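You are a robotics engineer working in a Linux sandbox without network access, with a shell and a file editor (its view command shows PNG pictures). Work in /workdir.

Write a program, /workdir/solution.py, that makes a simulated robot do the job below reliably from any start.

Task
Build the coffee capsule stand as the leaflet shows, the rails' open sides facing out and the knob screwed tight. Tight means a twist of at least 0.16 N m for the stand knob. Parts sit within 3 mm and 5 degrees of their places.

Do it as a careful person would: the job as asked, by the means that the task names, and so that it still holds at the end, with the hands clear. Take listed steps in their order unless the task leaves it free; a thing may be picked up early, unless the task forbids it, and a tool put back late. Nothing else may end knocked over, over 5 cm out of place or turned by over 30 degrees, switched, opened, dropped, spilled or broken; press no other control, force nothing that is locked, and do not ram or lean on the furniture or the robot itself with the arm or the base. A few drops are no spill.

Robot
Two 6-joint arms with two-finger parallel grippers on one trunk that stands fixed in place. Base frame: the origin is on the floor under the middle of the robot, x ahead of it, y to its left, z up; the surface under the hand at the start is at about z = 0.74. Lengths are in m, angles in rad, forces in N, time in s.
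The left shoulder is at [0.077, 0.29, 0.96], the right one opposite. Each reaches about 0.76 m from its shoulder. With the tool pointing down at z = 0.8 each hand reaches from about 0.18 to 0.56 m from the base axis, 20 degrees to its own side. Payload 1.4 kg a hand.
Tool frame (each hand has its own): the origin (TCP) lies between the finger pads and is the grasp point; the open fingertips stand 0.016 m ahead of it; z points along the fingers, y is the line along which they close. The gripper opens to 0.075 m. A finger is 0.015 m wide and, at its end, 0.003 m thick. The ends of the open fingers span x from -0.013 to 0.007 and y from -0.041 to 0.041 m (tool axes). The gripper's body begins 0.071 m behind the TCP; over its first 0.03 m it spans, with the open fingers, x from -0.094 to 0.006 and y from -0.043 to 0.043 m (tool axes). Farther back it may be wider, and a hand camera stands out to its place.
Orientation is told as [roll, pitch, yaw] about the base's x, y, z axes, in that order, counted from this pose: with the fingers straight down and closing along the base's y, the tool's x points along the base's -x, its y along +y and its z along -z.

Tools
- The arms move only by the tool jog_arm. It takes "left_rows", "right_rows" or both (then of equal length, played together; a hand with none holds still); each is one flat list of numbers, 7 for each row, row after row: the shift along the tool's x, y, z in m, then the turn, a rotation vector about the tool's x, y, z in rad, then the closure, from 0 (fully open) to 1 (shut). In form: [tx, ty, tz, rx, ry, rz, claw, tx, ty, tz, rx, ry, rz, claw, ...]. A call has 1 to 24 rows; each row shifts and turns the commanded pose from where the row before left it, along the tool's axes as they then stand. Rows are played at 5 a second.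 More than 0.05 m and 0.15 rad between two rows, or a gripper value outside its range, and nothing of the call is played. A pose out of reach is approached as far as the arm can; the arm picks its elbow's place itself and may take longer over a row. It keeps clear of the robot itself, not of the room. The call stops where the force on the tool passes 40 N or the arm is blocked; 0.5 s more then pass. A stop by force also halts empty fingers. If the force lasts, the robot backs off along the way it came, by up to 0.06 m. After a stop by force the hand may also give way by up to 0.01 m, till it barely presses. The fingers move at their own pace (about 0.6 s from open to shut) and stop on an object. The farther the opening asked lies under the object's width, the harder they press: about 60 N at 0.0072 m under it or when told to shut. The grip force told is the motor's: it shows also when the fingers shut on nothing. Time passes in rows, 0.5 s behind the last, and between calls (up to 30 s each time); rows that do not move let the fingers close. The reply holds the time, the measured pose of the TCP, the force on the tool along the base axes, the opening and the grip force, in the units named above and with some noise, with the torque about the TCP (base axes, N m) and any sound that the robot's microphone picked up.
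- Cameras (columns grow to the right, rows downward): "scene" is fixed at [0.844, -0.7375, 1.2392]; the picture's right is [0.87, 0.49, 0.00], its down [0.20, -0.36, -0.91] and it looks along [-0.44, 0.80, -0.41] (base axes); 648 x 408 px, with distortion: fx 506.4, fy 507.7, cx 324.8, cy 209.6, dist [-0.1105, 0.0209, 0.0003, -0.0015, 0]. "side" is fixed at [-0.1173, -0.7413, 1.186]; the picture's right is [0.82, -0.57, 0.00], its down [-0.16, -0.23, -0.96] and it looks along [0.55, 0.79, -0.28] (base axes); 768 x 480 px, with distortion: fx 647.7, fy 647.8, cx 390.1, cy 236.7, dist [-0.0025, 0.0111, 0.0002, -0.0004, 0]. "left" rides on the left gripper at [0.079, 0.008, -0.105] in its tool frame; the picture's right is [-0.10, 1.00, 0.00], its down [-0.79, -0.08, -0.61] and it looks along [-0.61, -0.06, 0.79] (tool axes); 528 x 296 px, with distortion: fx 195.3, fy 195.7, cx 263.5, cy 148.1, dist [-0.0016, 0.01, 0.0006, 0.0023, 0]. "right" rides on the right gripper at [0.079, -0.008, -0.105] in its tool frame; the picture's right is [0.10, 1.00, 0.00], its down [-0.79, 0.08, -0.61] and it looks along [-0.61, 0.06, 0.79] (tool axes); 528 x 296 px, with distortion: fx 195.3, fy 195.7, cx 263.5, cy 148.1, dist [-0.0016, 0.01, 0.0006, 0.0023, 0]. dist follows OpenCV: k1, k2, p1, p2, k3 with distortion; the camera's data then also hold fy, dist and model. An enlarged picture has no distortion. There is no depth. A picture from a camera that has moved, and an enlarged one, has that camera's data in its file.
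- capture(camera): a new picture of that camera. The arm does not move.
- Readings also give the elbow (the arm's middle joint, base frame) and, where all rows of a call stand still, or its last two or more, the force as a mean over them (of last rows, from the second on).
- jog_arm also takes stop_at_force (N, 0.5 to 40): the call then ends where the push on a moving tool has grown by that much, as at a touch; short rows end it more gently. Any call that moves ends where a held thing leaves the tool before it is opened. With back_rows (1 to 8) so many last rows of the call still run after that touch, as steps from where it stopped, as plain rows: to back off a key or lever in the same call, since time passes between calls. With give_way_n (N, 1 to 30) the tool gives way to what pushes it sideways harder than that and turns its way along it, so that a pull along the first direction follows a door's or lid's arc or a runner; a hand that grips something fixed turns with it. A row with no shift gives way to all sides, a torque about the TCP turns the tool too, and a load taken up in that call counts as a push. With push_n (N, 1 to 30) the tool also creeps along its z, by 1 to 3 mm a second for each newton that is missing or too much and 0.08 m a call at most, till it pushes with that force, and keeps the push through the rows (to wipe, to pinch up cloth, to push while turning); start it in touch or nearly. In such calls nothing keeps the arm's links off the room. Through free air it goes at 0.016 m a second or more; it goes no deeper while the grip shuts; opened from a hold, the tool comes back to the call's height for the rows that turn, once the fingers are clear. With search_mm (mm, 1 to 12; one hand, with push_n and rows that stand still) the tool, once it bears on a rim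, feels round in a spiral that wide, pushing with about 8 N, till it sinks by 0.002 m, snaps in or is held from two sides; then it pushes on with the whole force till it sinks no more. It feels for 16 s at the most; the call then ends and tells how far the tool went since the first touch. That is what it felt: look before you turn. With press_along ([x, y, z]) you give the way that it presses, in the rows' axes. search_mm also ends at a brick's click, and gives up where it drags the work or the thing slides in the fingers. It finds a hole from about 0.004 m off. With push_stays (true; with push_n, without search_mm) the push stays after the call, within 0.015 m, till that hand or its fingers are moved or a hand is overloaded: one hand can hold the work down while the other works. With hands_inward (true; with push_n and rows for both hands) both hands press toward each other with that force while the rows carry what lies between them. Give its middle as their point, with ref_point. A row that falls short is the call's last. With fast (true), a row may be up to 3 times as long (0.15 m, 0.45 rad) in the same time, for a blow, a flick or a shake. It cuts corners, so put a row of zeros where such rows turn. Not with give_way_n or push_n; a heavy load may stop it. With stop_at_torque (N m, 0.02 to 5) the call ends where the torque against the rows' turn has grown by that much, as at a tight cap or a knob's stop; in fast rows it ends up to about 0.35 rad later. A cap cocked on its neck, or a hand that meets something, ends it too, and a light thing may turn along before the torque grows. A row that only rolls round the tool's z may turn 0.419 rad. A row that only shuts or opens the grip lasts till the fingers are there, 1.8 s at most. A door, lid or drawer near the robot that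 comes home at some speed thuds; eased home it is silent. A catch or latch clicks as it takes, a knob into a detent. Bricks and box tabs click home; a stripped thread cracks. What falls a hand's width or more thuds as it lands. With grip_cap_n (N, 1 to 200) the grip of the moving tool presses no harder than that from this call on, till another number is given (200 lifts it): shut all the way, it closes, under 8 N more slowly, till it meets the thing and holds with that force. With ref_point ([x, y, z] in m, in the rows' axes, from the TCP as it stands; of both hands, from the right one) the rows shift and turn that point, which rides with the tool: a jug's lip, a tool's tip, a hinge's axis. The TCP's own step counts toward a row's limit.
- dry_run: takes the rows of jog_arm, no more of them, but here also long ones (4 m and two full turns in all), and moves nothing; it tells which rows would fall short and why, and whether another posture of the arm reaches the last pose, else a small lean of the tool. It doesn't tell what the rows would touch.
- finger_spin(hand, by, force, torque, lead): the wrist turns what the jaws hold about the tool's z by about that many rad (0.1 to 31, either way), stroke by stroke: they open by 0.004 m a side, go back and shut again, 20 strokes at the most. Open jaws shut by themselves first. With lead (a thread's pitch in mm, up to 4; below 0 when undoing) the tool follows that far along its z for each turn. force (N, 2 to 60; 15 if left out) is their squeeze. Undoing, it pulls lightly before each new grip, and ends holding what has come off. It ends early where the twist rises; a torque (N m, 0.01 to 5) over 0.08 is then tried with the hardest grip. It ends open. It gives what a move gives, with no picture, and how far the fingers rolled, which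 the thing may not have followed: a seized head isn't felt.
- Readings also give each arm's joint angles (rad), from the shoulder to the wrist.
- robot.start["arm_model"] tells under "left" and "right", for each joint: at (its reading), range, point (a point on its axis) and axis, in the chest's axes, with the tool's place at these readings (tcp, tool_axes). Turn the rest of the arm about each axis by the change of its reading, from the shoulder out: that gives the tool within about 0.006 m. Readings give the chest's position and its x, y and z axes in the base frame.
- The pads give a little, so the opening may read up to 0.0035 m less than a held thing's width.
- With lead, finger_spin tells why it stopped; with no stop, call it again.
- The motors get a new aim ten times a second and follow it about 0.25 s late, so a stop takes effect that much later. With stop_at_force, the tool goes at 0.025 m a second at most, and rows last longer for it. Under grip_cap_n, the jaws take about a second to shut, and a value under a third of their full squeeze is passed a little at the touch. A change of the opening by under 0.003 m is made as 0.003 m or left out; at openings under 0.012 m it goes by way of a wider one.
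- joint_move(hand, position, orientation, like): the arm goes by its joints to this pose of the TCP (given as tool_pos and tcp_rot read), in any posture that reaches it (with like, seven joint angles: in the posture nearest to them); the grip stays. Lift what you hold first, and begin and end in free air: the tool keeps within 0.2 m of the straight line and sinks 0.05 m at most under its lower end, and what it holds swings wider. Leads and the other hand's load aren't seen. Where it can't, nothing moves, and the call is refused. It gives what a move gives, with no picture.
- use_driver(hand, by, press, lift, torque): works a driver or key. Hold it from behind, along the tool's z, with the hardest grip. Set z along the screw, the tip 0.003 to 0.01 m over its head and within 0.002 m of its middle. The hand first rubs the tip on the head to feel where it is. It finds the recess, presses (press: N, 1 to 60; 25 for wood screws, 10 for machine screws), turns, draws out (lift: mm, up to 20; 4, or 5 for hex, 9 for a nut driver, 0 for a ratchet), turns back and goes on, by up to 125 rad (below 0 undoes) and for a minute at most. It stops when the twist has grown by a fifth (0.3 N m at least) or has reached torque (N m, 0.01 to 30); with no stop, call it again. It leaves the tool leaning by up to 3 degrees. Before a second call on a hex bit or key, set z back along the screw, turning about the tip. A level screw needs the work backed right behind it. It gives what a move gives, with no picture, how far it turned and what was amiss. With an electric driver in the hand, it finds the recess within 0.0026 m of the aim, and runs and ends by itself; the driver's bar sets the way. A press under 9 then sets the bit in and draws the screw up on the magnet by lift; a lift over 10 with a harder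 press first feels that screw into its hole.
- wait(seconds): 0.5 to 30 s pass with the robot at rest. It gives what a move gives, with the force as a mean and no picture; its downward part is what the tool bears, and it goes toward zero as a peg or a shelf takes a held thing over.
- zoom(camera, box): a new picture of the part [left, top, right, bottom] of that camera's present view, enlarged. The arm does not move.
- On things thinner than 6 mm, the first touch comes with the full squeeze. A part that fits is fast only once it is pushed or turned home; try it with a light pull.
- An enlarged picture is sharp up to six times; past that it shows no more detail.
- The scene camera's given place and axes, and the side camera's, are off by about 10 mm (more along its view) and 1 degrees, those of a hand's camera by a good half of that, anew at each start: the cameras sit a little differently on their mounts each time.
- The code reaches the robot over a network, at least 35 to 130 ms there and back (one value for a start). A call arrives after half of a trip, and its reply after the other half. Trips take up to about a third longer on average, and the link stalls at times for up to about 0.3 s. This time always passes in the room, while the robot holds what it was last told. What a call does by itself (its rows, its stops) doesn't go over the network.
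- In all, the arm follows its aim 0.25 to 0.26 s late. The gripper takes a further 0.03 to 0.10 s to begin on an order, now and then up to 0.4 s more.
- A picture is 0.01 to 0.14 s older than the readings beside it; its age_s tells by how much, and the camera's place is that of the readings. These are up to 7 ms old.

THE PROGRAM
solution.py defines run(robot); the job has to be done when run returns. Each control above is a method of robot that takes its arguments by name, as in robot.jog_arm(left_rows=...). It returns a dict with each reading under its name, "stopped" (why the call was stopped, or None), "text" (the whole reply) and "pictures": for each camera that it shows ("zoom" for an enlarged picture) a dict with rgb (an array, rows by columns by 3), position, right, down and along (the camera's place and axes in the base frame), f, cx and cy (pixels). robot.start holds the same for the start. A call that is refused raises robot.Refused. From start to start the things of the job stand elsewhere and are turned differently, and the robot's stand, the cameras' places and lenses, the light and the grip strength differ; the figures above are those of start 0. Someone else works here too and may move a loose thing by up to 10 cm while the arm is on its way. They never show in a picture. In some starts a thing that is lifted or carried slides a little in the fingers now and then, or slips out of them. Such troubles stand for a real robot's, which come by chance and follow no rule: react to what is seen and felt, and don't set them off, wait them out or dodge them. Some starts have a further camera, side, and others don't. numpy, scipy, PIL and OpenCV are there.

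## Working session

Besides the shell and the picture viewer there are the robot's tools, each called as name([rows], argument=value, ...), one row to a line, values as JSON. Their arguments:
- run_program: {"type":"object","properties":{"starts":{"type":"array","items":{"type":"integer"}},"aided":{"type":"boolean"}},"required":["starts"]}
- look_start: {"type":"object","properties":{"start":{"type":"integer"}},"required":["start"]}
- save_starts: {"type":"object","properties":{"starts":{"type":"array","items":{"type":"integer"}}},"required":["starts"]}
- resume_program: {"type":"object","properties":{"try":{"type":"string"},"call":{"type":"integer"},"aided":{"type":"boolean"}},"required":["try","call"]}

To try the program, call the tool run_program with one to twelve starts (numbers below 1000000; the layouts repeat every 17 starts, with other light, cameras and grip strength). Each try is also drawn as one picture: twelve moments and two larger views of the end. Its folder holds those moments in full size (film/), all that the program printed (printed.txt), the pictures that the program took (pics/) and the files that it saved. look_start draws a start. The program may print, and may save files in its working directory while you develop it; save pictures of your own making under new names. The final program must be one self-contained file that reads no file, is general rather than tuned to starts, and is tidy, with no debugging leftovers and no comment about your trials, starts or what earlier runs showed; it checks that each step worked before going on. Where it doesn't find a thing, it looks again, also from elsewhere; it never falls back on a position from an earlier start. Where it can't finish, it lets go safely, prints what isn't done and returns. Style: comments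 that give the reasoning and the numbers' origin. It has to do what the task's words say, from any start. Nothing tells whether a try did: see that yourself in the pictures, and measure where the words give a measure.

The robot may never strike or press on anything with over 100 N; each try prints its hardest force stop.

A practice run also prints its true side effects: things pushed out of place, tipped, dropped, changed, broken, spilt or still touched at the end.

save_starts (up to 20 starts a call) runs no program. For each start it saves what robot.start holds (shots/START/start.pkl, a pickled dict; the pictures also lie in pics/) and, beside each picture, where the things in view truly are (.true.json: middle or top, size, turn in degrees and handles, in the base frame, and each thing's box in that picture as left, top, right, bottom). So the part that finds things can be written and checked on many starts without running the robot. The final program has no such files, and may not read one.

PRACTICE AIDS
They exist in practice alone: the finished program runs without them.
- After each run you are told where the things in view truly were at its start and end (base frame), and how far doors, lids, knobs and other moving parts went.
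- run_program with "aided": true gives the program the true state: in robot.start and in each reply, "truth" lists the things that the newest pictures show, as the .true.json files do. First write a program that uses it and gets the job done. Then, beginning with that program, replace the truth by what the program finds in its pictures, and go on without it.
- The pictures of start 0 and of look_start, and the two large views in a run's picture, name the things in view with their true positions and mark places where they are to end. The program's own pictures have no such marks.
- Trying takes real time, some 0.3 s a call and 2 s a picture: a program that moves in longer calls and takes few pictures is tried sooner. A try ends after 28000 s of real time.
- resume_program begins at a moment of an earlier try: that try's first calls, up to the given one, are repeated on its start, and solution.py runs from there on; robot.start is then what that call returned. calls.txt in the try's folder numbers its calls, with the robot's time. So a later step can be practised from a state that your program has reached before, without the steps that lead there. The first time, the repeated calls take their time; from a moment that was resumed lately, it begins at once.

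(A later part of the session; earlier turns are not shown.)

```bash
cd /workdir; cat runs/007*/printed.txt; ls runs/007*/d
```

```text
mount 1.0
  [5] look l [-0.56  0.01 -0.42 -0.01 -0.12  0.02] board:1.00 foot:0.90 0.1s
  [8] look l [ 0.03 -0.05  0.2   0.02  0.05  0.06] board:1.00 foot:0.87 0.1s
  [12] look l [-0.04  0.79  0.51  0.09 -0.14 -0.21] board:1.00 foot:0.90 beari:0.96 0.2s
  [20] look l [ 0.8   0.65  0.12 -0.02 -0.07  0.16] board:1.00 foot:0.95 beari:0.99 0.2s
True
  [24] at grasp lag [-1.24  0.17 -0.94 -0.07  0.09  0.03] F [ 1.  -0.7 -0.1] M [0.05 0.04 0.03] gap 54.9 0.2
  [26] gripped lag [-0.74  0.77 -0.74  0.09  0.06  0.06] F [ 0.5 -0.7  0.2] M [0.04 0.01 0.02] gap 31.0 21.7
  [29] look l [-0.25 -0.52  0.2   0.05 -0.   -0.04] board:1.00 foot:0.92 beari:1.00 0.2s
in hand [ 0.23 -0.91 -0.3   0.01  0.18 -0.01] [377.27 147.76 788.18] 1.2283157380975935 [([0.377, 0.148, 0.793], 109.0, 1)]
  [33] look l [ 0.16  0.74 -1.76  0.34 -0.07 -0.08] board:1.00 foot:0.96 beari:0.99 0.3s
in hand [ 0.13 -0.94 -0.2   0.03  0.08 -0.02] [461.1    3.91 951.29] 0.07192064054236111 [([0.461, 0.004, 0.956], 104.0, 0)]
True 0.06256833593843403
  [39] look l [ 0.99  1.45 -0.77 -0.06  0.18 -0.  ] board:1.00 foot:0.95 beari:0.99 0.3s
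in hand [ 0.15 -0.92 -0.24  0.01  0.06 -0.01] [460.69   1.69 940.5 ] 0.24312610765192988 [([0.461, 0.002, 0.945], 104.0, 0)]
False 0.06259463882079047
  [49] z -4 [ 0.09 -1.1  -0.02] [([0.46, -0.001, 0.943], 104.0, 0)] lag [ 1.37 -0.28  3.58 -0.6  -0.63  0.16] F [ 1.2  0.1 -0.3] M [0.   0.   0.01] gap 30.7 21.2
  [50] z -10 [ -0.07  -0.18 -10.15] [([0.459, -0.001, 0.933], 104.0, 0)] lag [ 1.41 -0.61  3.8  -0.62 -0.62  0.02] F [ 2.7 -2.3  1.1] M [-0.04  0.03 -0.01] gap 30.7 21.2
  [51] z -16 [  0.1   -0.   -14.92] [([0.459, 0.0, 0.928], 104.0, 0)] lag [ 1.27 -0.69  2.75 -0.65 -0.61 -0.06] F [-0.4  0.  -0.4] M [ 0.06  0.04 -0.07] gap 30.7 22.0
  [52] z -25 [  0.08   0.41 -23.95] [([0.459, 0.0, 0.919], 104.0, 0)] lag [ 1.22 -1.18  1.77 -0.6  -0.5  -0.15] F [ 2.1 -0.8  0. ] M [ 0.04  0.1  -0.01] gap 30.7 21.4
  [53] z -40 [  0.19  -0.3  -37.13] [([0.46, -0.001, 0.906], 104.0, 1)] lag [ 1.1  -0.93 -0.93 -0.15 -0.24 -0.2 ] F [-1.7  1.6  0.2] M [ 0.02  0.05 -0.01] gap 30.7 22.0
  [54] z -55 [  0.14  -0.17 -51.46] [([0.46, 0.0, 0.892], 104.0, 1)] lag [ 1.05 -0.94 -2.53 -0.   -0.09 -0.32] F [-0.1  0.6  0.9] M [0.02 0.04 0.01] gap 30.7 21.0
  [55] z -65 [  0.38  -0.3  -65.09] [([0.46, -0.001, 0.878], 103.0, 1)] lag [ 0.72 -0.8  -2.34  0.13  0.06 -0.05] F [-0.2 -0.1  0.4] M [ 0.04  0.   -0.01] gap 30.7 21.8
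  [56] z -75 [ -0.43  -0.31 -75.3 ] [([0.459, 0.0, 0.868], 103.0, 0)] lag [ 1.13 -0.48 -2.01 -0.19 -0.33  0.13] F [0.3 0.3 0.8] M [-0.01  0.02 -0.01] gap 30.7 21.0
  [57] z -82 [ -0.28   0.04 -82.64] [([0.459, 0.0, 0.86], 103.0, 0)] lag [ 1.23 -0.67 -1.34 -0.18 -0.32  0.16] F [-0.5  0.3 -0.2] M [ 0.01  0.01 -0.03] gap 30.7 21.4
  [58] z -88 [  0.56  -0.59 -86.62] [([0.46, -0.001, 0.856], 103.0, 0)] lag [ 0.58 -0.09 -2.71 -0.12 -0.24  0.25] F [-0.2  0.   1.6] M [0.03 0.02 0.01] gap 30.7 21.0
  [59] z -94 [ -0.15  -0.39 -93.28] [([0.46, 0.0, 0.85], 103.0, 0)] lag [ 0.95  0.05 -3.39 -0.09 -0.21  0.16] F [-2.2  0.7  0.7] M [ 0.04  0.03 -0.01] gap 30.7 21.3
  [60] z -100 [  0.08  -0.71 -93.57] [([0.46, 0.0, 0.85], 103.0, 0)] lag [ 0.85  0.58 -9.81  0.   -0.08  0.2 ] F [-1.4  0.5  3.9] M [-0.29 -0.21 -0.06] gap 30.7 21.7
  [63] look l [-0.63  0.66  0.67  0.07  0.02 -0.01] board:1.00 foot:0.97 beari:0.99 0.2s
  [65] released lag [ 0.85 -0.22  1.29 -0.07 -0.18  0.14] F [-0.1  0.7  0. ] M [-0.04 -0.01  0.  ] gap 49.9 0.1
[([0.46, 0.0, 0.772], 103.0, 0)]
[([0.46, 0.0, 0.772], 103.0, 0)]
  [70] look l [ 1.58 -2.63  0.99 -0.39 -0.43 -0.03] board:1.00 foot:1.00 black:0.95 0.2s
  [76] look l [ 0.45  0.2  -0.14 -0.08  0.    0.09] board:1.00 foot:1.00 black:0.97 0.2s
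True
  [79] at grasp lag [-1.   -0.53 -2.21 -0.19  0.34  0.13] F [-1.   0.   0.8] M [-0.03 -0.02 -0.01] gap 54.9 0.1
  [81] gripped lag [-0.3  -0.53 -0.81 -0.14  0.11  0.24] F [1.6 0.7 0.2] M [-0.09  0.21  0.03] gap 29.1 22.0
  [84] look l [ 0.07  0.36 -0.38 -0.06  0.02  0.04] board:1.00 black:1.00 0.2s
in hand [ 0.08 -0.29  0.13  0.12  0.05  0.11] [334.58 336.98 788.84] 1.1056244872315713 [([0.335, 0.337, 0.801], -27.0, 1)]
  [88] look l [0.67 0.38 0.1  0.07 0.13 0.08] board:0.99 foot:0.93 black:0.98 0.3s
in hand [ 0.04 -0.29  0.29  0.28 -0.07  0.15] [458.     2.86 948.8 ] 0.6931266143559679 [([0.458, 0.003, 0.961], -15.0, 1)]
False 0.05595478392483483
  [99] look l [-0.09  0.13 -0.31  0.07  0.11  0.08] board:0.98 foot:0.93 black:0.98 0.3s
in hand [ 0.06 -0.29  0.27  0.29 -0.06  0.17] [459.72   0.51 941.84] 0.33639200990999685 [([0.459, 0.001, 0.954], -15.0, 0)]
True 0.05582994794054036
  [101] z -4 [-0.37  0.6  -3.98] [([0.459, 0.001, 0.946], -15.0, 0)] lag [ 1.57 -2.39  7.57 -1.08 -1.47 -0.25] F [ 2.  -1.7 -0.5] M [0.04 0.05 0.01] gap 29.1 22.0
  [102] z -10 [  0.12   0.25 -10.53] [([0.46, 0.0, 0.94], -16.0, 1)] lag [ 1.35 -2.44  8.12 -1.   -1.19 -0.17] F [ 2.1 -2.7 -0.4] M [0.04 0.01 0.02] gap 29.1 21.8
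  [103] z -16 [ -0.51   0.39 -16.59] [([0.459, 0.0, 0.934], -16.0, 0)] lag [ 1.85 -2.69  8.77 -1.09 -1.14 -0.03] F [ 3.1 -2.  -0.3] M [0.04 0.04 0.02] gap 29.1 22.4
  [104] z -25 [  0.36   0.83 -22.93] [([0.459, 0.0, 0.928], -16.0, 0)] lag [ 1.2  -3.5   6.77 -0.79 -1.16 -0.12] F [-7.6  6.4 -5.2] M [ 0.03 -0.18 -0.02] gap 29.1 22.4
  [105] z -40 [ -0.63  -0.15 -35.41] [([0.46, 0.0, 0.915], -16.0, 1)] lag [ 1.99 -3.08  3.37 -0.62 -0.86 -0.05] F [ 2.3 -0.9 -0.2] M [ 0.03  0.05 -0.01] gap 29.1 22.1
  [106] z -55 [ -1.03  -0.77 -51.7 ] [([0.459, 0.0, 0.899], -16.0, 0)] lag [ 2.68 -2.29  3.77 -0.66 -0.79  0.06] F [-1.8  1.1 -0.7] M [ 0.    0.03 -0.02] gap 29.1 21.8
  [107] z -65 [ -0.32  -0.13 -64.18] [([0.46, 0.0, 0.886], -16.0, 0)] lag [ 2.55 -2.46  3.09 -0.61 -0.66  0.04] F [ 1.7 -1.2  0.4] M [ 0.06  0.07 -0.04] gap 29.1 22.0
  [108] z -75 [  0.05   0.27 -73.82] [([0.46, 0.0, 0.876], -16.0, 0)] lag [ 2.32 -2.72  2.   -0.65 -0.66 -0.04] F [0.5 0.  0.9] M [0.04 0.07 0.05] gap 29.1 22.4
  [109] z -82 [ -0.3   -0.13 -80.86] [([0.46, 0.0, 0.869], -16.0, 0)] lag [ 2.62 -2.48  0.93 -0.65 -0.61  0.1 ] F [ 0.7  0.1 -0.4] M [-0.02  0.01 -0.02] gap 29.1 22.1
  [110] z -88 [  0.17  -0.08 -88.5 ] [([0.46, 0.0, 0.862], -16.0, 0)] lag [ 2.32 -2.42  1.5  -0.64 -0.55  0.  ] F [-0.1  0.   0.3] M [0.06 0.03 0.  ] gap 29.1 21.4
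  [111] z -94 [ -0.22   0.65 -93.46] [([0.459, 0.0, 0.857], -16.0, 0)] lag [ 2.56 -3.07  1.01 -0.69 -0.58  0.04] F [-0.3  0.4  0.2] M [ 0.03  0.03 -0.01] gap 29.1 22.1
  [112] z -100 [  0.51  -0.06 -99.61] [([0.46, -0.001, 0.851], -16.0, 0)] lag [ 1.99 -2.75  0.66 -0.65 -0.48  0.05] F [-1.  -0.4  0.5] M [0.07 0.05 0.01] gap 29.1 21.9
  [115] look l [-0.42 -0.3  -0.35  0.11 -0.   -0.04] board:1.00 foot:1.00 black:0.99 0.2s
  [117] released lag [ 1.29 -1.45  6.06 -0.71 -0.57  0.16] F [-0.4  0.4  0.2] M [0.   0.01 0.  ] gap 50.2 0.0
[([0.46, 0.0, 0.789], -15.0, 0)]
[([0.46, 0.0, 0.789], -15.0, 0)]
  [122] look l [ 0.47 -0.7   0.64 -0.12 -0.23 -0.05] board:1.00 foot:0.89 black:0.95 0.2s
[ 0.32 -0.29 25.11] -15.437688946530548 [([0.46, 0.0, 0.789], -15.0, 0)]
0005.png
0008.png
0012.png
0020.png
0029.png
0033.png
0039.png
0063.png
0070.png
0076.png
0084.png
0088.png
0099.png
0115.png
0122.png
o0025grasp.png
o0048over.png
o0061low.png
o0080grasp.png
o0100over.png
o0113low.png
o0119end.png
```

```bash
cd /workdir && ls . dev runs && cat dev/mk.sh && cat dev/a_geom.py dev/b_shapes.py
```

```text
.:
__pycache__
dev
mont.py
pics
runs
shots
solution.py
start0
tools_truth.py
v

dev:
a_geom.py
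b_shapes.py
c_vision.py
cal.pkl
d_arm.py
dbg.py
e_bench.py
k0.py
mk.sh
show.py
t1.py
t2.py
t3.py
t4.py
t5.py
t6.py
x1.py

runs:
002_start1
003_start15
003_start4
004_start1
005_start12
005_start3
005_start7
006_start12
006_start13
007_start12
#!/bin/bash
cd /workdir/dev; cat [a-h]_*.py "$@" > ../solution.py; python3 -m py_compile ../solution.py
import functools
import heapq
import itertools

import cv2
import numpy as np
from scipy.optimize import least_squares
from scipy.spatial import ConvexHull
from scipy.spatial.transform import Rotation

MM = 0.001
DEG = np.pi / 180
UP = np.array([0.0, 0.0, 1.0])


# ---------------------------------------------------------------------------
# Rigid motions
# ---------------------------------------------------------------------------

def rot(vector):
    return cv2.Rodrigues(np.asarray(vector, float))[0]


def rotvec(R):
    return Rotation.from_matrix(R).as_rotvec()


def frame(place=(0, 0, 0), R=np.eye(3)):
    T = np.eye(4)
    T[:3, :3], T[:3, 3] = R, place
    return T


def upright(place, yaw=0.0):
    return frame(place, rot([0, 0, yaw]))


def inv(T):
    return frame(-T[:3, :3].T @ T[:3, 3], T[:3, :3].T)


def apply(T, points):
    return np.asarray(points, float) @ T[:3, :3].T + T[:3, 3]


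def nudged(T, step):
    """T shifted by step[:3] and turned about its own origin by step[3:], in outer axes."""
    return frame(T[:3, 3] + step[:3], rot(step[3:]) @ T[:3, :3])


def offset(A, B):
    """The step that nudges A to B."""
    return np.r_[B[:3, 3] - A[:3, 3], rotvec(B[:3, :3] @ A[:3, :3].T)]


def raised(T, height):
    return frame(height * UP) @ T


def norm(v):
    return np.linalg.norm(v, axis=-1)


def unit(v):
    return v / np.maximum(norm(v), 1e-12)[..., None]


def wrap(angle, period=2 * np.pi):
    return (angle + period / 2) % period - period / 2


def bearing_of(v):
    return np.arctan2(v[1], v[0])


def level(angle):
    return np.array([np.cos(angle), np.sin(angle), 0.0])


def tilt_of(T):
    return np.arccos(np.clip(T[2, 2], -1, 1))


# ---------------------------------------------------------------------------
# Shapes: what the parts look like, in mm, measured in enlarged pictures
# ---------------------------------------------------------------------------

class Shape:
    """Edges that show in a picture, and convex solids that hide what is behind them."""

    def __init__(self, spacing=0.7, channels=(1, 1, 1)):
        self.spacing, self.channels = spacing * MM, np.array(channels, np.float32)
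        self.points, self.tangents = np.zeros((0, 3)), np.zeros((0, 3))
        self.labels = np.zeros(0, int)
        self.barrels, self.solids = [], []

    def _edge(self, points, tangents):
        self.labels = np.r_[self.labels, np.full(len(points), self.labels.max(initial=-1) + 1)]
        self.points = np.vstack([self.points, points])
        self.tangents = np.vstack([self.tangents, np.broadcast_to(tangents, points.shape)])

    def line(self, *corners):
        for a, b in itertools.pairwise(np.array(corners, float) * MM):
            n = max(2, int(norm(b - a) / self.spacing))
            self._edge(a + np.outer((np.arange(n) + 1) / (n + 1), b - a), unit(b - a))

    def loop(self, outline, z):
        self.line(*[(x, y, z) for x, y in [*outline, outline[0]]])

    def circle(self, radius, z):
        a = np.linspace(0, 2 * np.pi, int(2 * np.pi * radius * MM / self.spacing), endpoint=False)
        self._edge(np.c_[radius * np.cos(a), radius * np.sin(a), z + 0 * a] * MM,
                   np.c_[-np.sin(a), np.cos(a), 0 * a])

    def barrel(self, radius, z0, z1):
        """A round flank: its outline depends on where it is seen from."""
        self.barrels.append((radius * MM, np.arange((z0 + 0.5) * MM, z1 * MM, self.spacing)))

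    def solid(self, corners):
        corners = np.array(corners, float) * MM
        planes = np.unique(ConvexHull(corners).equations.round(7), axis=0)
        self.solids.append((planes, corners))

    def block(self, outline, z0, z1):
        self.solid([(x, y, z) for x, y in outline for z in (z0, z1)])

    def prism(self, outline, z0, z1):
        self.block(outline, z0, z1)
        self.loop(outline, z0)
        self.loop(outline, z1)
        for x, y in outline:
            self.line((x, y, z0), (x, y, z1))

    def edges_from(self, eye):
        points, tangents, labels = [self.points], [self.tangents], [self.labels]
        for (radius, z), side in itertools.product(self.barrels, (-1, 1)):
            if norm(eye[:2]) > 1.2 * radius:
                a = bearing_of(eye) + side * np.arccos(radius / norm(eye[:2]))
                points.append(radius * level(a) + np.outer(z, UP))
                tangents.append(np.tile(UP, (len(z), 1)))
                labels.append(np.full(len(z), 500 + len(labels)))
        return np.vstack(points), np.vstack(tangents), np.concatenate(labels)

    def hides(self, eye, points, skin):
        """Which sight lines pass through a solid that is grown by skin."""
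        hidden = np.zeros(len(points), bool)
        rays = points - eye
        aims = unit(rays)
        for planes, corners in self.solids:
            middle = corners.mean(0)
            near = norm(np.cross(aims, middle - eye)) < norm(corners - middle).max() + abs(skin)
            near &= ~hidden
            if near.any():
                height = planes[:, :3] @ eye + planes[:, 3] - skin
                rate = rays[near] @ planes[:, :3].T + 1e-13
                t = -height / rate
                enters = np.where(rate < 0, t, 0).max(1)
                leaves = np.where(rate > 0, t, 1).min(1)
                hidden[near] = np.maximum(enters, 0) < np.minimum(leaves, 1)
        return hidden

    def distance(self, points):
        """A lower bound of the distance to the solids; below 0 inside."""
        return np.min([(points @ p[:, :3].T + p[:, 3]).max(-1) for p, _ in self.solids], axis=0)

    def cloud(self):
        """Points about 9 mm apart all over the solids, so that the 10 mm rod can't slip through."""
        cloud = []
        for _, corners in self.solids:
            for a, b, c in corners[ConvexHull(corners).simplices]:
                n = int(norm(np.array([a - b, b - c, c - a])).max() / 0.007) + 1
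                i, j = np.tril_indices(n + 1)
                cloud.append(a + np.outer((i - j) / n, b - a) + np.outer(j / n, c - a))
        cloud = np.vstack([corners for _, corners in self.solids] + cloud)
        return cloud[np.unique((cloud / 0.009).round(), axis=0, return_index=True)[1]]

    def radius(self):
        return max(norm(corners).max() for _, corners in self.solids)


def oblong(x0, x1, y0, y1):
    return [(x0, y0), (x1, y0), (x1, y1), (x0, y1)]


def polygon(radius, sides=20):
    a = (np.arange(sides) + 0.5) * 2 * np.pi / sides
    return list(zip(radius * np.cos(a), radius * np.sin(a)))


MAT = (-186, 126, -346, 346)        # the green mat's edges, from the rod


def mat_shape():
    # In red alone the wooden rim looks like the table, so that one sharp edge is left.
    s = Shape(2, channels=(1.7, 0, 0))
    s.loop(oblong(*MAT), 0)
    return s


def foot_shape():
    s = Shape()
    for radius, z in ((60, 2), (60, 12), (5, 16), (5, 176.2), (2, 186.3)):
        s.circle(radius, z)
    s.barrel(5, 16, 176)
    s.block(polygon(60, 32), 0, 12)
    s.block(polygon(5, 12), 12, 176.2)
    s.block(polygon(3, 8), 176, 185.3)
    return s


def holder_shape():
    s = Shape(1)
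    s.prism(oblong(-13.9, 13.9, -29.9, 29.9), 0, 11.8)
    return s


def rail_shape():
    """Origin: midway between the tabs. The open side faces -x."""
    s = Shape()
    half = 57.5
    section = [(3.9, 25.9), (-7.4, 25.9), (-7.4, 19.6), (-4.5, 19.6), (-4.5, 23), (0, 23)]
    section += [(x, -y) for x, y in reversed(section)]
    wide, narrow = oblong(-4, 4, -14, 14), oblong(-2.25, 2.25, -12.25, 12.25)
    s.block(oblong(0, 3.9, -25.9, 25.9), -half, half)
    for side in (-1, 1):
        s.block(oblong(-7.4, 3.9, 19.6 * side, 25.9 * side), -half, half)
        for x, y in section[:3]:
            s.line((x, y * side, -half), (x, y * side, half))
        s.loop(section, half * side)
        s.prism(wide, half * side, 64.6 * side)
        s.loop(narrow, 67.6 * side)
        s.solid([(*c, 64.6 * side) for c in wide] + [(*c, 67.6 * side) for c in narrow])
    return s


def disc_shape():
    """Origin: the middle of the underside. The slots lie across +-x and +-y."""
    s = Shape()
    s.prism(polygon(62 / np.cos(np.pi / 8), 8), 0, 10.8)
    for k in range(4):
        turn = rot([0, 0, k * np.pi / 2])[:2, :2]
        s.loop([turn @ c for c in oblong(35.5, 44.5, -14.5, 14.5)], 10.8)
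    for radius, z in ((15, 10.8), (15, 24.9), (5.4, 24.9)):
        s.circle(radius, z)
    s.barrel(15, 10.8, 24.9)
    s.block(polygon(15), 10, 24.9)
    return s


def ring_shape():
    s = Shape(0.4)
    for radius, z in ((16, 0), (16, 3.1), (16, 5.9), (16, 9), (5.4, 9)):
        s.circle(radius, z)
    s.block(polygon(16), 0, 9)
    return s


def knob_shape():
    s = Shape(0.4)
    s.circle(14, 0)
    s.circle(14, 17.9)
    s.barrel(14.2, 0, 17.9)
    s.solid([(*c, z) for r, z in ((14, 0), (14, 17.9), (7.5, 22.5)) for c in polygon(r)])
    return s


@functools.cache
def hand_shape(opening):
    """In the tool's frame. The outline of the fingers serves to find the camera's mount."""
    s = Shape(0.5)
    for side in (-1, 1):
        def at(x, thickness, z):
            return x, side * (opening / 2 + thickness), z
        s.line(at(6.5, 2.55, 15), at(6.5, 7.45, -11.8), at(6.5, 15, -30))
        s.line(at(-6.85, 0.1, 15), at(-22.8, 0.3, -4), at(-39.6, 1.6, -24))
        s.line(at(5.5, 0.1, 16), at(-5, 0.1, 16))
        s.line(at(6, 0.2, 15.8), at(6, 1.7, 15.8))
        sections = [(-6, 2.4, 16), (-30, 7.5, -12), (-70, 26, -50), (-94, 28, -58)]
        for pair in itertools.pairwise(sections):
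            s.solid([at(x, t, z) for back, thickness, z in pair for x in (back, 6.5) for t in (0, thickness)])
    s.block(oblong(-95, 7, -opening / 2 - 30, opening / 2 + 30), -71, -52)
    s.block(oblong(-95, 7, -45, 45), -102, -57)
    return s


def wrist_shape():
    """In the tool's frame: the wrist, the camera's bar and the camera."""
    s = Shape()
    s.block([(x - 44, y) for x, y in polygon(34, 8)], -200, -100)
    s.block(oblong(-125, -60, -32, 32), -200, -135)
    s.block(oblong(-20, 85, -12, 12), -128, -110)
    s.block(oblong(70, 108, -23, 23), -135, -96)
    return s
```

```bash
cd /workdir && cat dev/c_vision.py dev/d_arm.py
```

```text
# ---------------------------------------------------------------------------
# Seeing: poses are found by laying the shapes' edges on the pictures' edges
# ---------------------------------------------------------------------------

class Body:
    """A shape at a pose, which may ride on another body."""

    def __init__(self, name, shape, local=None, parent=None, skin=-0.1 * MM):
        self.name, self.shape, self.local, self.parent, self.skin = name, shape, local, parent, skin

    @property
    def pose(self):
        return self.local if self.parent is None else self.parent.pose @ self.local

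    @property
    def place(self):
        return self.pose[:3, 3]

    def put(self, pose, parent=None):
        self.parent = parent
        self.local = pose if parent is None else inv(parent.pose) @ pose

    def rides_on(self, other):
        return self is other or (self.parent is not None and self.parent.rides_on(other))


class View:
    """An undistorted picture, and the camera (a Body) that took it."""

    def __init__(self, picture, camera):
        self.camera, self.rgb = camera, picture["rgb"]
        self.f, self.centre = picture["f"], np.array([picture["cx"], picture["cy"]]) - 0.5
        self.size = np.array(self.rgb.shape[1::-1])
        # The root evens out the contrast of edges on dark and on bright parts.
        self.tones = cv2.GaussianBlur(16 * np.sqrt(self.rgb.astype(np.float32) + 6), (0, 0), 0.7)

    def project(self, points):
        c = apply(inv(self.camera.pose), points)
        return self.centre + self.f * c[..., :2] / np.maximum(c[..., 2:], 1e-4)

    def inside(self, pixels, margin=2):
        return ((pixels >= margin) & (pixels <= self.size - 1 - margin)).all(-1)

    def rays(self, pixels):
        """Directions in the camera's axes."""
        xy = (np.asarray(pixels, float) - self.centre) / self.f
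        return np.concatenate([xy, np.ones_like(xy[..., :1])], axis=-1)

    def hidden(self, points, bodies):
        hidden = np.zeros(len(points), bool)
        for body in bodies:
            back, rest = inv(body.pose), ~hidden
            hidden[rest] = body.shape.hides(apply(back, self.camera.place),
                                            apply(back, points[rest]), body.skin)
        return hidden


def sample(image, pixels):
    flat = pixels.reshape(-1, 2).astype(np.float32)
    grid = np.resize(flat, (len(flat) // 1024 + 1, 1024, 2))    # remap limits each side's length
    values = cv2.remap(image, grid, None, cv2.INTER_LINEAR, borderMode=cv2.BORDER_REPLICATE)
    return values.reshape(-1, *image.shape[2:])[:len(flat)].reshape(pixels.shape[:-1] + image.shape[2:])


class Trace:
    """The edges of one body that one view should show, thinned to a point every few pixels."""

    def __init__(self, view, body, scene, every=4):
        self.view, self.body = view, body
        points, tangents, labels = body.shape.edges_from(apply(inv(body.pose), view.camera.place))
        world = apply(body.pose, points)
        pixels = view.project(world)
        keep = np.flatnonzero(view.inside(pixels, 4))
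        cells = (pixels[keep] // every).astype(int) @ [1, 1000] + labels[keep] * 1000000
        keep = keep[np.sort(np.unique(cells, return_index=True)[1])]
        keep = keep[~view.hidden(world[keep], scene)]
        self.points, self.tangents, self.labels = points[keep], tangents[keep], labels[keep]

    def project(self):
        T = self.body.pose
        self.world = apply(T, self.points)
        self.pixels = self.view.project(self.world)
        self.along = unit(self.view.project(apply(T, self.points + 1e-4 * self.tangents)) - self.pixels)
        self.across = self.along[:, ::-1] * [1, -1]

    def match(self, reach):
        """For each point, the most likely picture edge within reach (px) across it."""
        self.project()
        step = max(0.5, reach / 16)
        s = np.arange(-int(reach / step) - 3, int(reach / step) + 4) * step
        line = self.pixels[:, None] + s[:, None] * self.across[:, None]
        profile = sum(sample(self.view.tones, line + k * self.along[:, None]) for k in (-1.5, 0, 1.5)) / 3
        slope = norm((profile[:, 2:] - profile[:, :-2]) * self.body.shape.channels) / (2 * step)
        before, here, after, s = slope[:, :-2], slope[:, 1:-1], slope[:, 2:], s[2:-2]
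        peak = (here >= before) & (here > after) & (here > 2.5)
        merit = peak * here / (here + 10) * np.exp(-(s / reach) ** 2)
        at = np.arange(len(merit)), merit.argmax(1)
        bend = np.minimum(before[at] - 2 * here[at] + after[at], -1e-6)
        self.miss = s[at[1]] + step * np.clip(0.5 * (before[at] - after[at]) / bend, -0.5, 0.5)
        self.found = self.pixels + self.miss[:, None] * self.across
        self.weight = peak[at] * here[at] ** 2 / (here[at] ** 2 + 36)

    def gradient(self):
        """How many pixels each point moves across its edge for a metre along each base axis."""
        camera = self.view.camera.pose
        c = apply(inv(camera), self.world)
        g = np.c_[self.across, -(self.across * c[:, :2]).sum(1) / c[:, 2]] * self.view.f / c[:, 2:]
        return g @ camera[:3, :3].T

    def hits(self):
        return (np.abs(self.miss) < 1.3) & (self.weight > 0.2)


def fit(views, bodies, scene, free, reaches=(8, 5, 3, 2)):
    """Moves the free bodies till the edges of `bodies` lie on those in the views.

    free maps a body to (expected pose, spread): six standard deviations of a step from that
    pose, in its parent's axes. Returns the traces, which tell how well the edges were met.
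    """
    order = list(free)
    stiffness = np.concatenate([np.asarray(free[b][1], float) ** -2 for b in order])
    for k, reach in enumerate(reaches):
        if k % 2 == 0:
            traces = [Trace(v, b, scene) for v in views for b in bodies]
            traces = [t for t in traces if len(t.points) > 2]
        for t in traces:
            t.match(reach)
        for _ in range(3):
            H = np.diag(stiffness)
            pull = stiffness * np.concatenate([offset(b.local, free[b][0]) for b in order])
            for t in traces:
                t.project()
                t.miss = ((t.found - t.pixels) * t.across).sum(1)
                g, J = t.gradient(), np.zeros((len(t.miss), len(pull)))
                for i, b in enumerate(order):
                    sign = t.body.rides_on(b) - t.view.camera.rides_on(b)
                    if sign:
                        axes = sign * (np.eye(3) if b.parent is None else b.parent.pose[:3, :3])
                        J[:, 6 * i:6 * i + 6] = np.c_[g @ axes, np.cross(t.world - b.place, g) @ axes]
                w = t.weight / (1 + (t.miss / (0.45 * reach)) ** 2) ** 2
                H += J.T @ (w[:, None] * J)
                pull += J.T @ (w * t.miss)
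            for b, step in zip(order, np.linalg.solve(H, pull).reshape(-1, 6)):
                b.local = nudged(b.local, step)
    spread = np.linalg.inv(H)
    for i, b in enumerate(order):
        b.doubt = spread[6 * i:6 * i + 6, 6 * i:6 * i + 6]
    return traces


def share_met(traces, body=None):
    hits = [t.hits() for t in traces if body is None or t.body is body]
    return float(np.concatenate(hits).mean()) if hits else 0.0


# ---------------------------------------------------------------------------
# One arm: its reach, the error of its readings, and its motions
# ---------------------------------------------------------------------------

class Trouble(Exception):
    """A step did not work out."""


FINGERS_DOWN = np.diag([-1.0, 1.0, -1.0])
WIDE_OPEN = 75      # mm


def attitude(heading, lean):
    """Jaws level, the fingers leaning from straight down toward heading."""
    return rot([0, 0, heading]) @ rot([0, -lean, 0]) @ FINGERS_DOWN


def heading_of(T):
    return bearing_of(T[:3, 1]) - np.pi / 2


def lean_of(T):
    return np.arctan2(T[:3, 2] @ level(heading_of(T)), -T[2, 2])


def steps(A, B, shift, turn):
    """Poses on the straight way from A (left out) to B, at most shift and turn apart."""
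    d = offset(A, B)
    n = int(max(norm(d[:3]) / shift, norm(d[3:]) / turn)) + 1
    return [nudged(A, d * i / n) for i in range(1, n + 1)]


def camera_pose(picture):
    u, _, vt = np.linalg.svd(np.array([picture["right"], picture["down"], picture["along"]]).T)
    return frame(picture["position"], u @ vt)


class Linkage:
    """The arm in closed form: a turret, three parallel hinges, a side hinge and a roll."""

    def __init__(self, model, chest):
        used = [0, 1, 3, 4, 5, 6]       # the model's third joint is a dummy
        point, axis = np.array(model["point"])[used] + chest, np.array(model["axis"])[used]
        at, self.ranges = np.array(model["at"])[used], np.array(model["range"])[used]
        wrist = point[4] + axis[4] * ((point[5] - point[4]) @ axis[4])
        tool = frame(np.add(model["tcp"], chest), np.array(model["tool_axes"]).T)
        self.wrist = apply(inv(tool), wrist)
        self.base = np.r_[point[0, :2], point[1, 2]]
        self.stand_off = norm(point[1] - self.base)
        self.upper, self.fore, self.palm = norm(np.array([point[2], point[3], wrist]) - point[1:4])
        self.zero = 0
        self.zero = at - self.solve(tool)[0]
        # The side hinge's and the roll's ranges are even about their middles: no sign is needed.
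        self.zero[[0, 4, 5]] = 0, self.ranges[4].mean(), 0

    def solve(self, T):
        """Joint angles, the length (m) that the arm has to spare, and the joints' points and axes."""
        wrist, x, z = apply(T, self.wrist), T[:3, 0], T[:3, 2]
        turret = bearing_of(wrist - self.base)
        out, across = level(turret), level(turret + np.pi / 2)
        palm = np.arctan2(z @ out, z[2]) % (2 * np.pi)
        side_axis = np.cos(palm) * out - np.sin(palm) * UP
        shoulder = self.base + self.stand_off * out
        hinge = wrist - self.palm * (np.sin(palm) * out + np.cos(palm) * UP)
        ahead, above = (hinge - shoulder) @ out, hinge[2] - shoulder[2]
        span, a, b = np.hypot(ahead, above), self.upper, self.fore
        bend = np.arccos(np.clip((span ** 2 - a * a - b * b) / (2 * a * b), -1, 1))
        upper = np.arctan2(ahead, above) - np.arctan2(b * np.sin(bend), a + b * np.cos(bend))
        elbow = shoulder + a * (np.sin(upper) * out + np.cos(upper) * UP)
        angles = np.array([turret, upper, bend, palm - upper - bend, np.arcsin(z @ across),
                           np.arctan2(-side_axis @ T[:3, 1], side_axis @ x)]) + self.zero
        return (angles, a + b - span, np.array([self.base, shoulder, elbow, hinge, wrist, wrist]),
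                np.array([UP, across, across, across, side_axis, z]))

    def slack(self, T):
        """How far (m) the pose is inside the arm's reach; a joint's spare turn counts at 0.2 m."""
        angles, spare, _, _ = self.solve(T)
        turn = min((angles - self.ranges[:, 0]).min(), (self.ranges[:, 1] - angles).min())
        return min(spare, 0.2 * turn)


class ReadingError:
    """Where the tool truly is, given where it is read: a Gaussian process over sightings.

    The error is mostly that of joints whose zero is off, the wrist's by the most. Smooth
    terms in posture and in time take up the rest (sag, play).
    """

    JOINTS = np.array([0.7, 0.8, 1.0, 2.5, 2.0, 2.5]) * DEG
    TOOL = np.array([1.5 * MM, 1 * MM, 3 * MM] + [0.6 * DEG] * 3)
    BASE = np.array([8 * MM] * 3 + [0.2 * DEG] * 3)
    REST = np.array([0.7 * MM] * 3 + [0.2 * DEG] * 3)

    def __init__(self, linkage):
        self.linkage = linkage
        self.features, self.angles, self.errors = np.zeros((0, 18)), np.zeros((0, 6)), np.zeros(0)
        self.inverse = np.zeros((0, 0))
        # The place is true to some millimetres amid the work, however the joints are off.
        self.usual = 0
        self.usual = np.diag([1, 1, 1, 0, 0, 0]) @ self._joint_effects(
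            frame([0.38, linkage.base[1] / 3, 0.9], FINGERS_DOWN))[1]

    def _joint_effects(self, T):
        angles, _, points, axes = self.linkage.solve(T)
        return angles, np.vstack([np.cross(axes, T[:3, 3] - points).T, axes.T]) - self.usual

    def _describe(self, T):
        angles, effects = self._joint_effects(T)
        return angles, np.c_[effects * self.JOINTS, np.kron(np.eye(2), T[:3, :3]) * self.TOOL,
                             np.diag(self.BASE)]

    def _kernel(self, angles, features, index):
        apart = norm(angles[:, None] - self.angles)
        since = np.abs(index[:, None] - np.arange(len(self.angles)))
        likeness = np.exp(-(apart / 0.6) ** 2) + 0.4 * np.exp(-apart / 0.3 - since / 3)
        return features @ self.features.T + np.kron(likeness, np.diag(self.REST ** 2))

    def learn(self, read, true):
        angles, features = self._describe(read)
        self.angles = np.vstack([self.angles, angles])[-60:]
        self.features = np.vstack([self.features, features])[-360:]
        self.errors = np.r_[self.errors, offset(read, true)][-360:]
        n = len(self.angles)
        noise = np.diag(np.tile((0.3 * self.REST) ** 2, n))
        self.inverse = np.linalg.inv(self._kernel(self.angles, self.features, np.arange(n)) + noise)

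    def at(self, read):
        """The step from the read pose to the true one, and its standard deviations."""
        angles, features = self._describe(read)
        k = self._kernel(angles[None], features, np.array([len(self.angles) - 1]))
        gain = k @ self.inverse
        variance = (features ** 2).sum(1) + 1.8 * self.REST ** 2 - (gain * k).sum(1)
        return gain @ self.errors, np.sqrt(variance)


class Arm:
    """All poses that an Arm takes and gives are true ones, unless they are called read or aim."""

    def __init__(self, robot, side):
        self.robot, self.side, self.reply = robot, side, robot.start
        self.sign = 1 if side == "left" else -1
        self.linkage = Linkage(robot.start["arm_model"][side], np.array(robot.start["chest position"]))
        self.error = ReadingError(self.linkage)
        self.aim, self.gap, self.load = self.read, WIDE_OPEN, None
        self.lens = robot.start["pictures"][side]
        self.hand = Body(side + " hand", hand_shape(WIDE_OPEN), self.read, skin=1 * MM)
        self.wrist = Body(side + " wrist", wrist_shape(), frame(), self.hand)
        self.camera = Body(side + " camera", None, inv(self.read) @ camera_pose(self.lens), self.hand)

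    def value(self, name):
        return np.array(self.reply[f"{self.side}_{name}"])

    @property
    def read(self):
        turn = Rotation.from_euler("xyz", self.value("tcp_rot")).as_matrix()
        return frame(self.value("tool_pos"), turn @ FINGERS_DOWN)

    @property
    def pose(self):
        return self.hand.local

    @property
    def opening(self):
        return float(self.value("grip_width")) / MM

    def toward(self, place):
        return bearing_of(place - self.linkage.base)

    def reading_for(self, T):
        read = nudged(T, -self.error.at(T)[0])
        return nudged(T, -self.error.at(read)[0])

    def slack(self, T):
        return self.linkage.slack(nudged(T, -self.error.at(T)[0]))

    def _play(self, aims, **options):
        for first in range(0, len(aims), 24):
            rows = []
            for aim in aims[first:first + 24]:
                step = inv(self.aim) @ aim
                rows += [*step[:3, 3], *rotvec(step[:3, :3]), 1 - self.gap / WIDE_OPEN]
                self.aim = aim
            self.reply = self.robot.jog_arm(**{self.side + "_rows": [float(v) for v in rows]}, **options)
            self.hand.local = nudged(self.read, self.error.at(self.read)[0])
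            self.hand.shape = hand_shape(round(self.opening))
            if self.reply["stopped"]:
                self.aim = self.read
                raise Trouble(f"the {self.side} arm stopped: {self.reply['stopped']}")

    def move(self, *poses, speed=0.12, rest=1, **options):
        """Straight through the poses, at speed (m/s); rest is the number of still rows at the end."""
        aims, last = [], nudged(self.aim, self.error.at(self.aim)[0])
        for pose in poses:
            aims += [self.reading_for(T) for T in steps(last, pose, speed / 5, 0.12)]
            last = pose
        self._play(aims + aims[-1:] * rest, **options)

    def shift(self, step, speed=0.03, rest=1, **options):
        """Nudges the aim, which keeps whatever lead it has over the joints' friction."""
        aims = steps(self.aim, nudged(self.aim, np.r_[step, 0, 0, 0][:6]), speed / 5, 0.06)
        self._play(aims + aims[-1:] * rest, **options)

    def settle(self, T, across=0.6 * MM, height=1.5 * MM, turn=0.6 * DEG, tries=8):
        """Friction leaves the tool short of its aim: add what is missing till it is at T."""
        for _ in range(tries):
            miss = offset(self.pose, T)
            if norm(miss[:2]) < across and abs(miss[2]) < height and norm(miss[3:]) < turn:
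                return True
            self.shift(0.8 * miss, speed=0.05, rest=0)
        return False

    def grip(self, gap, force=200):
        """Sets the opening (mm); shut on a thing, the fingers press with force (N) at most."""
        self.gap = gap
        self._play([self.aim] * 2, grip_cap_n=force)

    def picture(self, points=None):
        """The whole view, or one enlarged about the points as far as it stays sharp (6 times)."""
        size = np.array(self.lens["rgb"].shape[1::-1], float)
        middle, part = size / 2, 1.0
        if points is not None:
            c = apply(inv(self.camera.pose), points)
            pixels = [self.lens["cx"], self.lens["cy"]] + self.lens["f"] * c[:, :2] / np.maximum(c[:, 2:], 0.01)
            low, high = np.clip(pixels.min(0) - 7, 0, size), np.clip(pixels.max(0) + 7, 0, size)
            part = np.clip(((high - low) / size).max(), 1 / 6, 1)
            middle = np.clip((low + high) / 2, part * size / 2, size - part * size / 2)
        box = np.clip([middle - part * size / 2, middle + part * size / 2], 0, size)
        reply = self.robot.zoom(camera=self.side, box=[float(v) for v in box.ravel()])
        return View(reply["pictures"]["zoom"], self.camera)
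```

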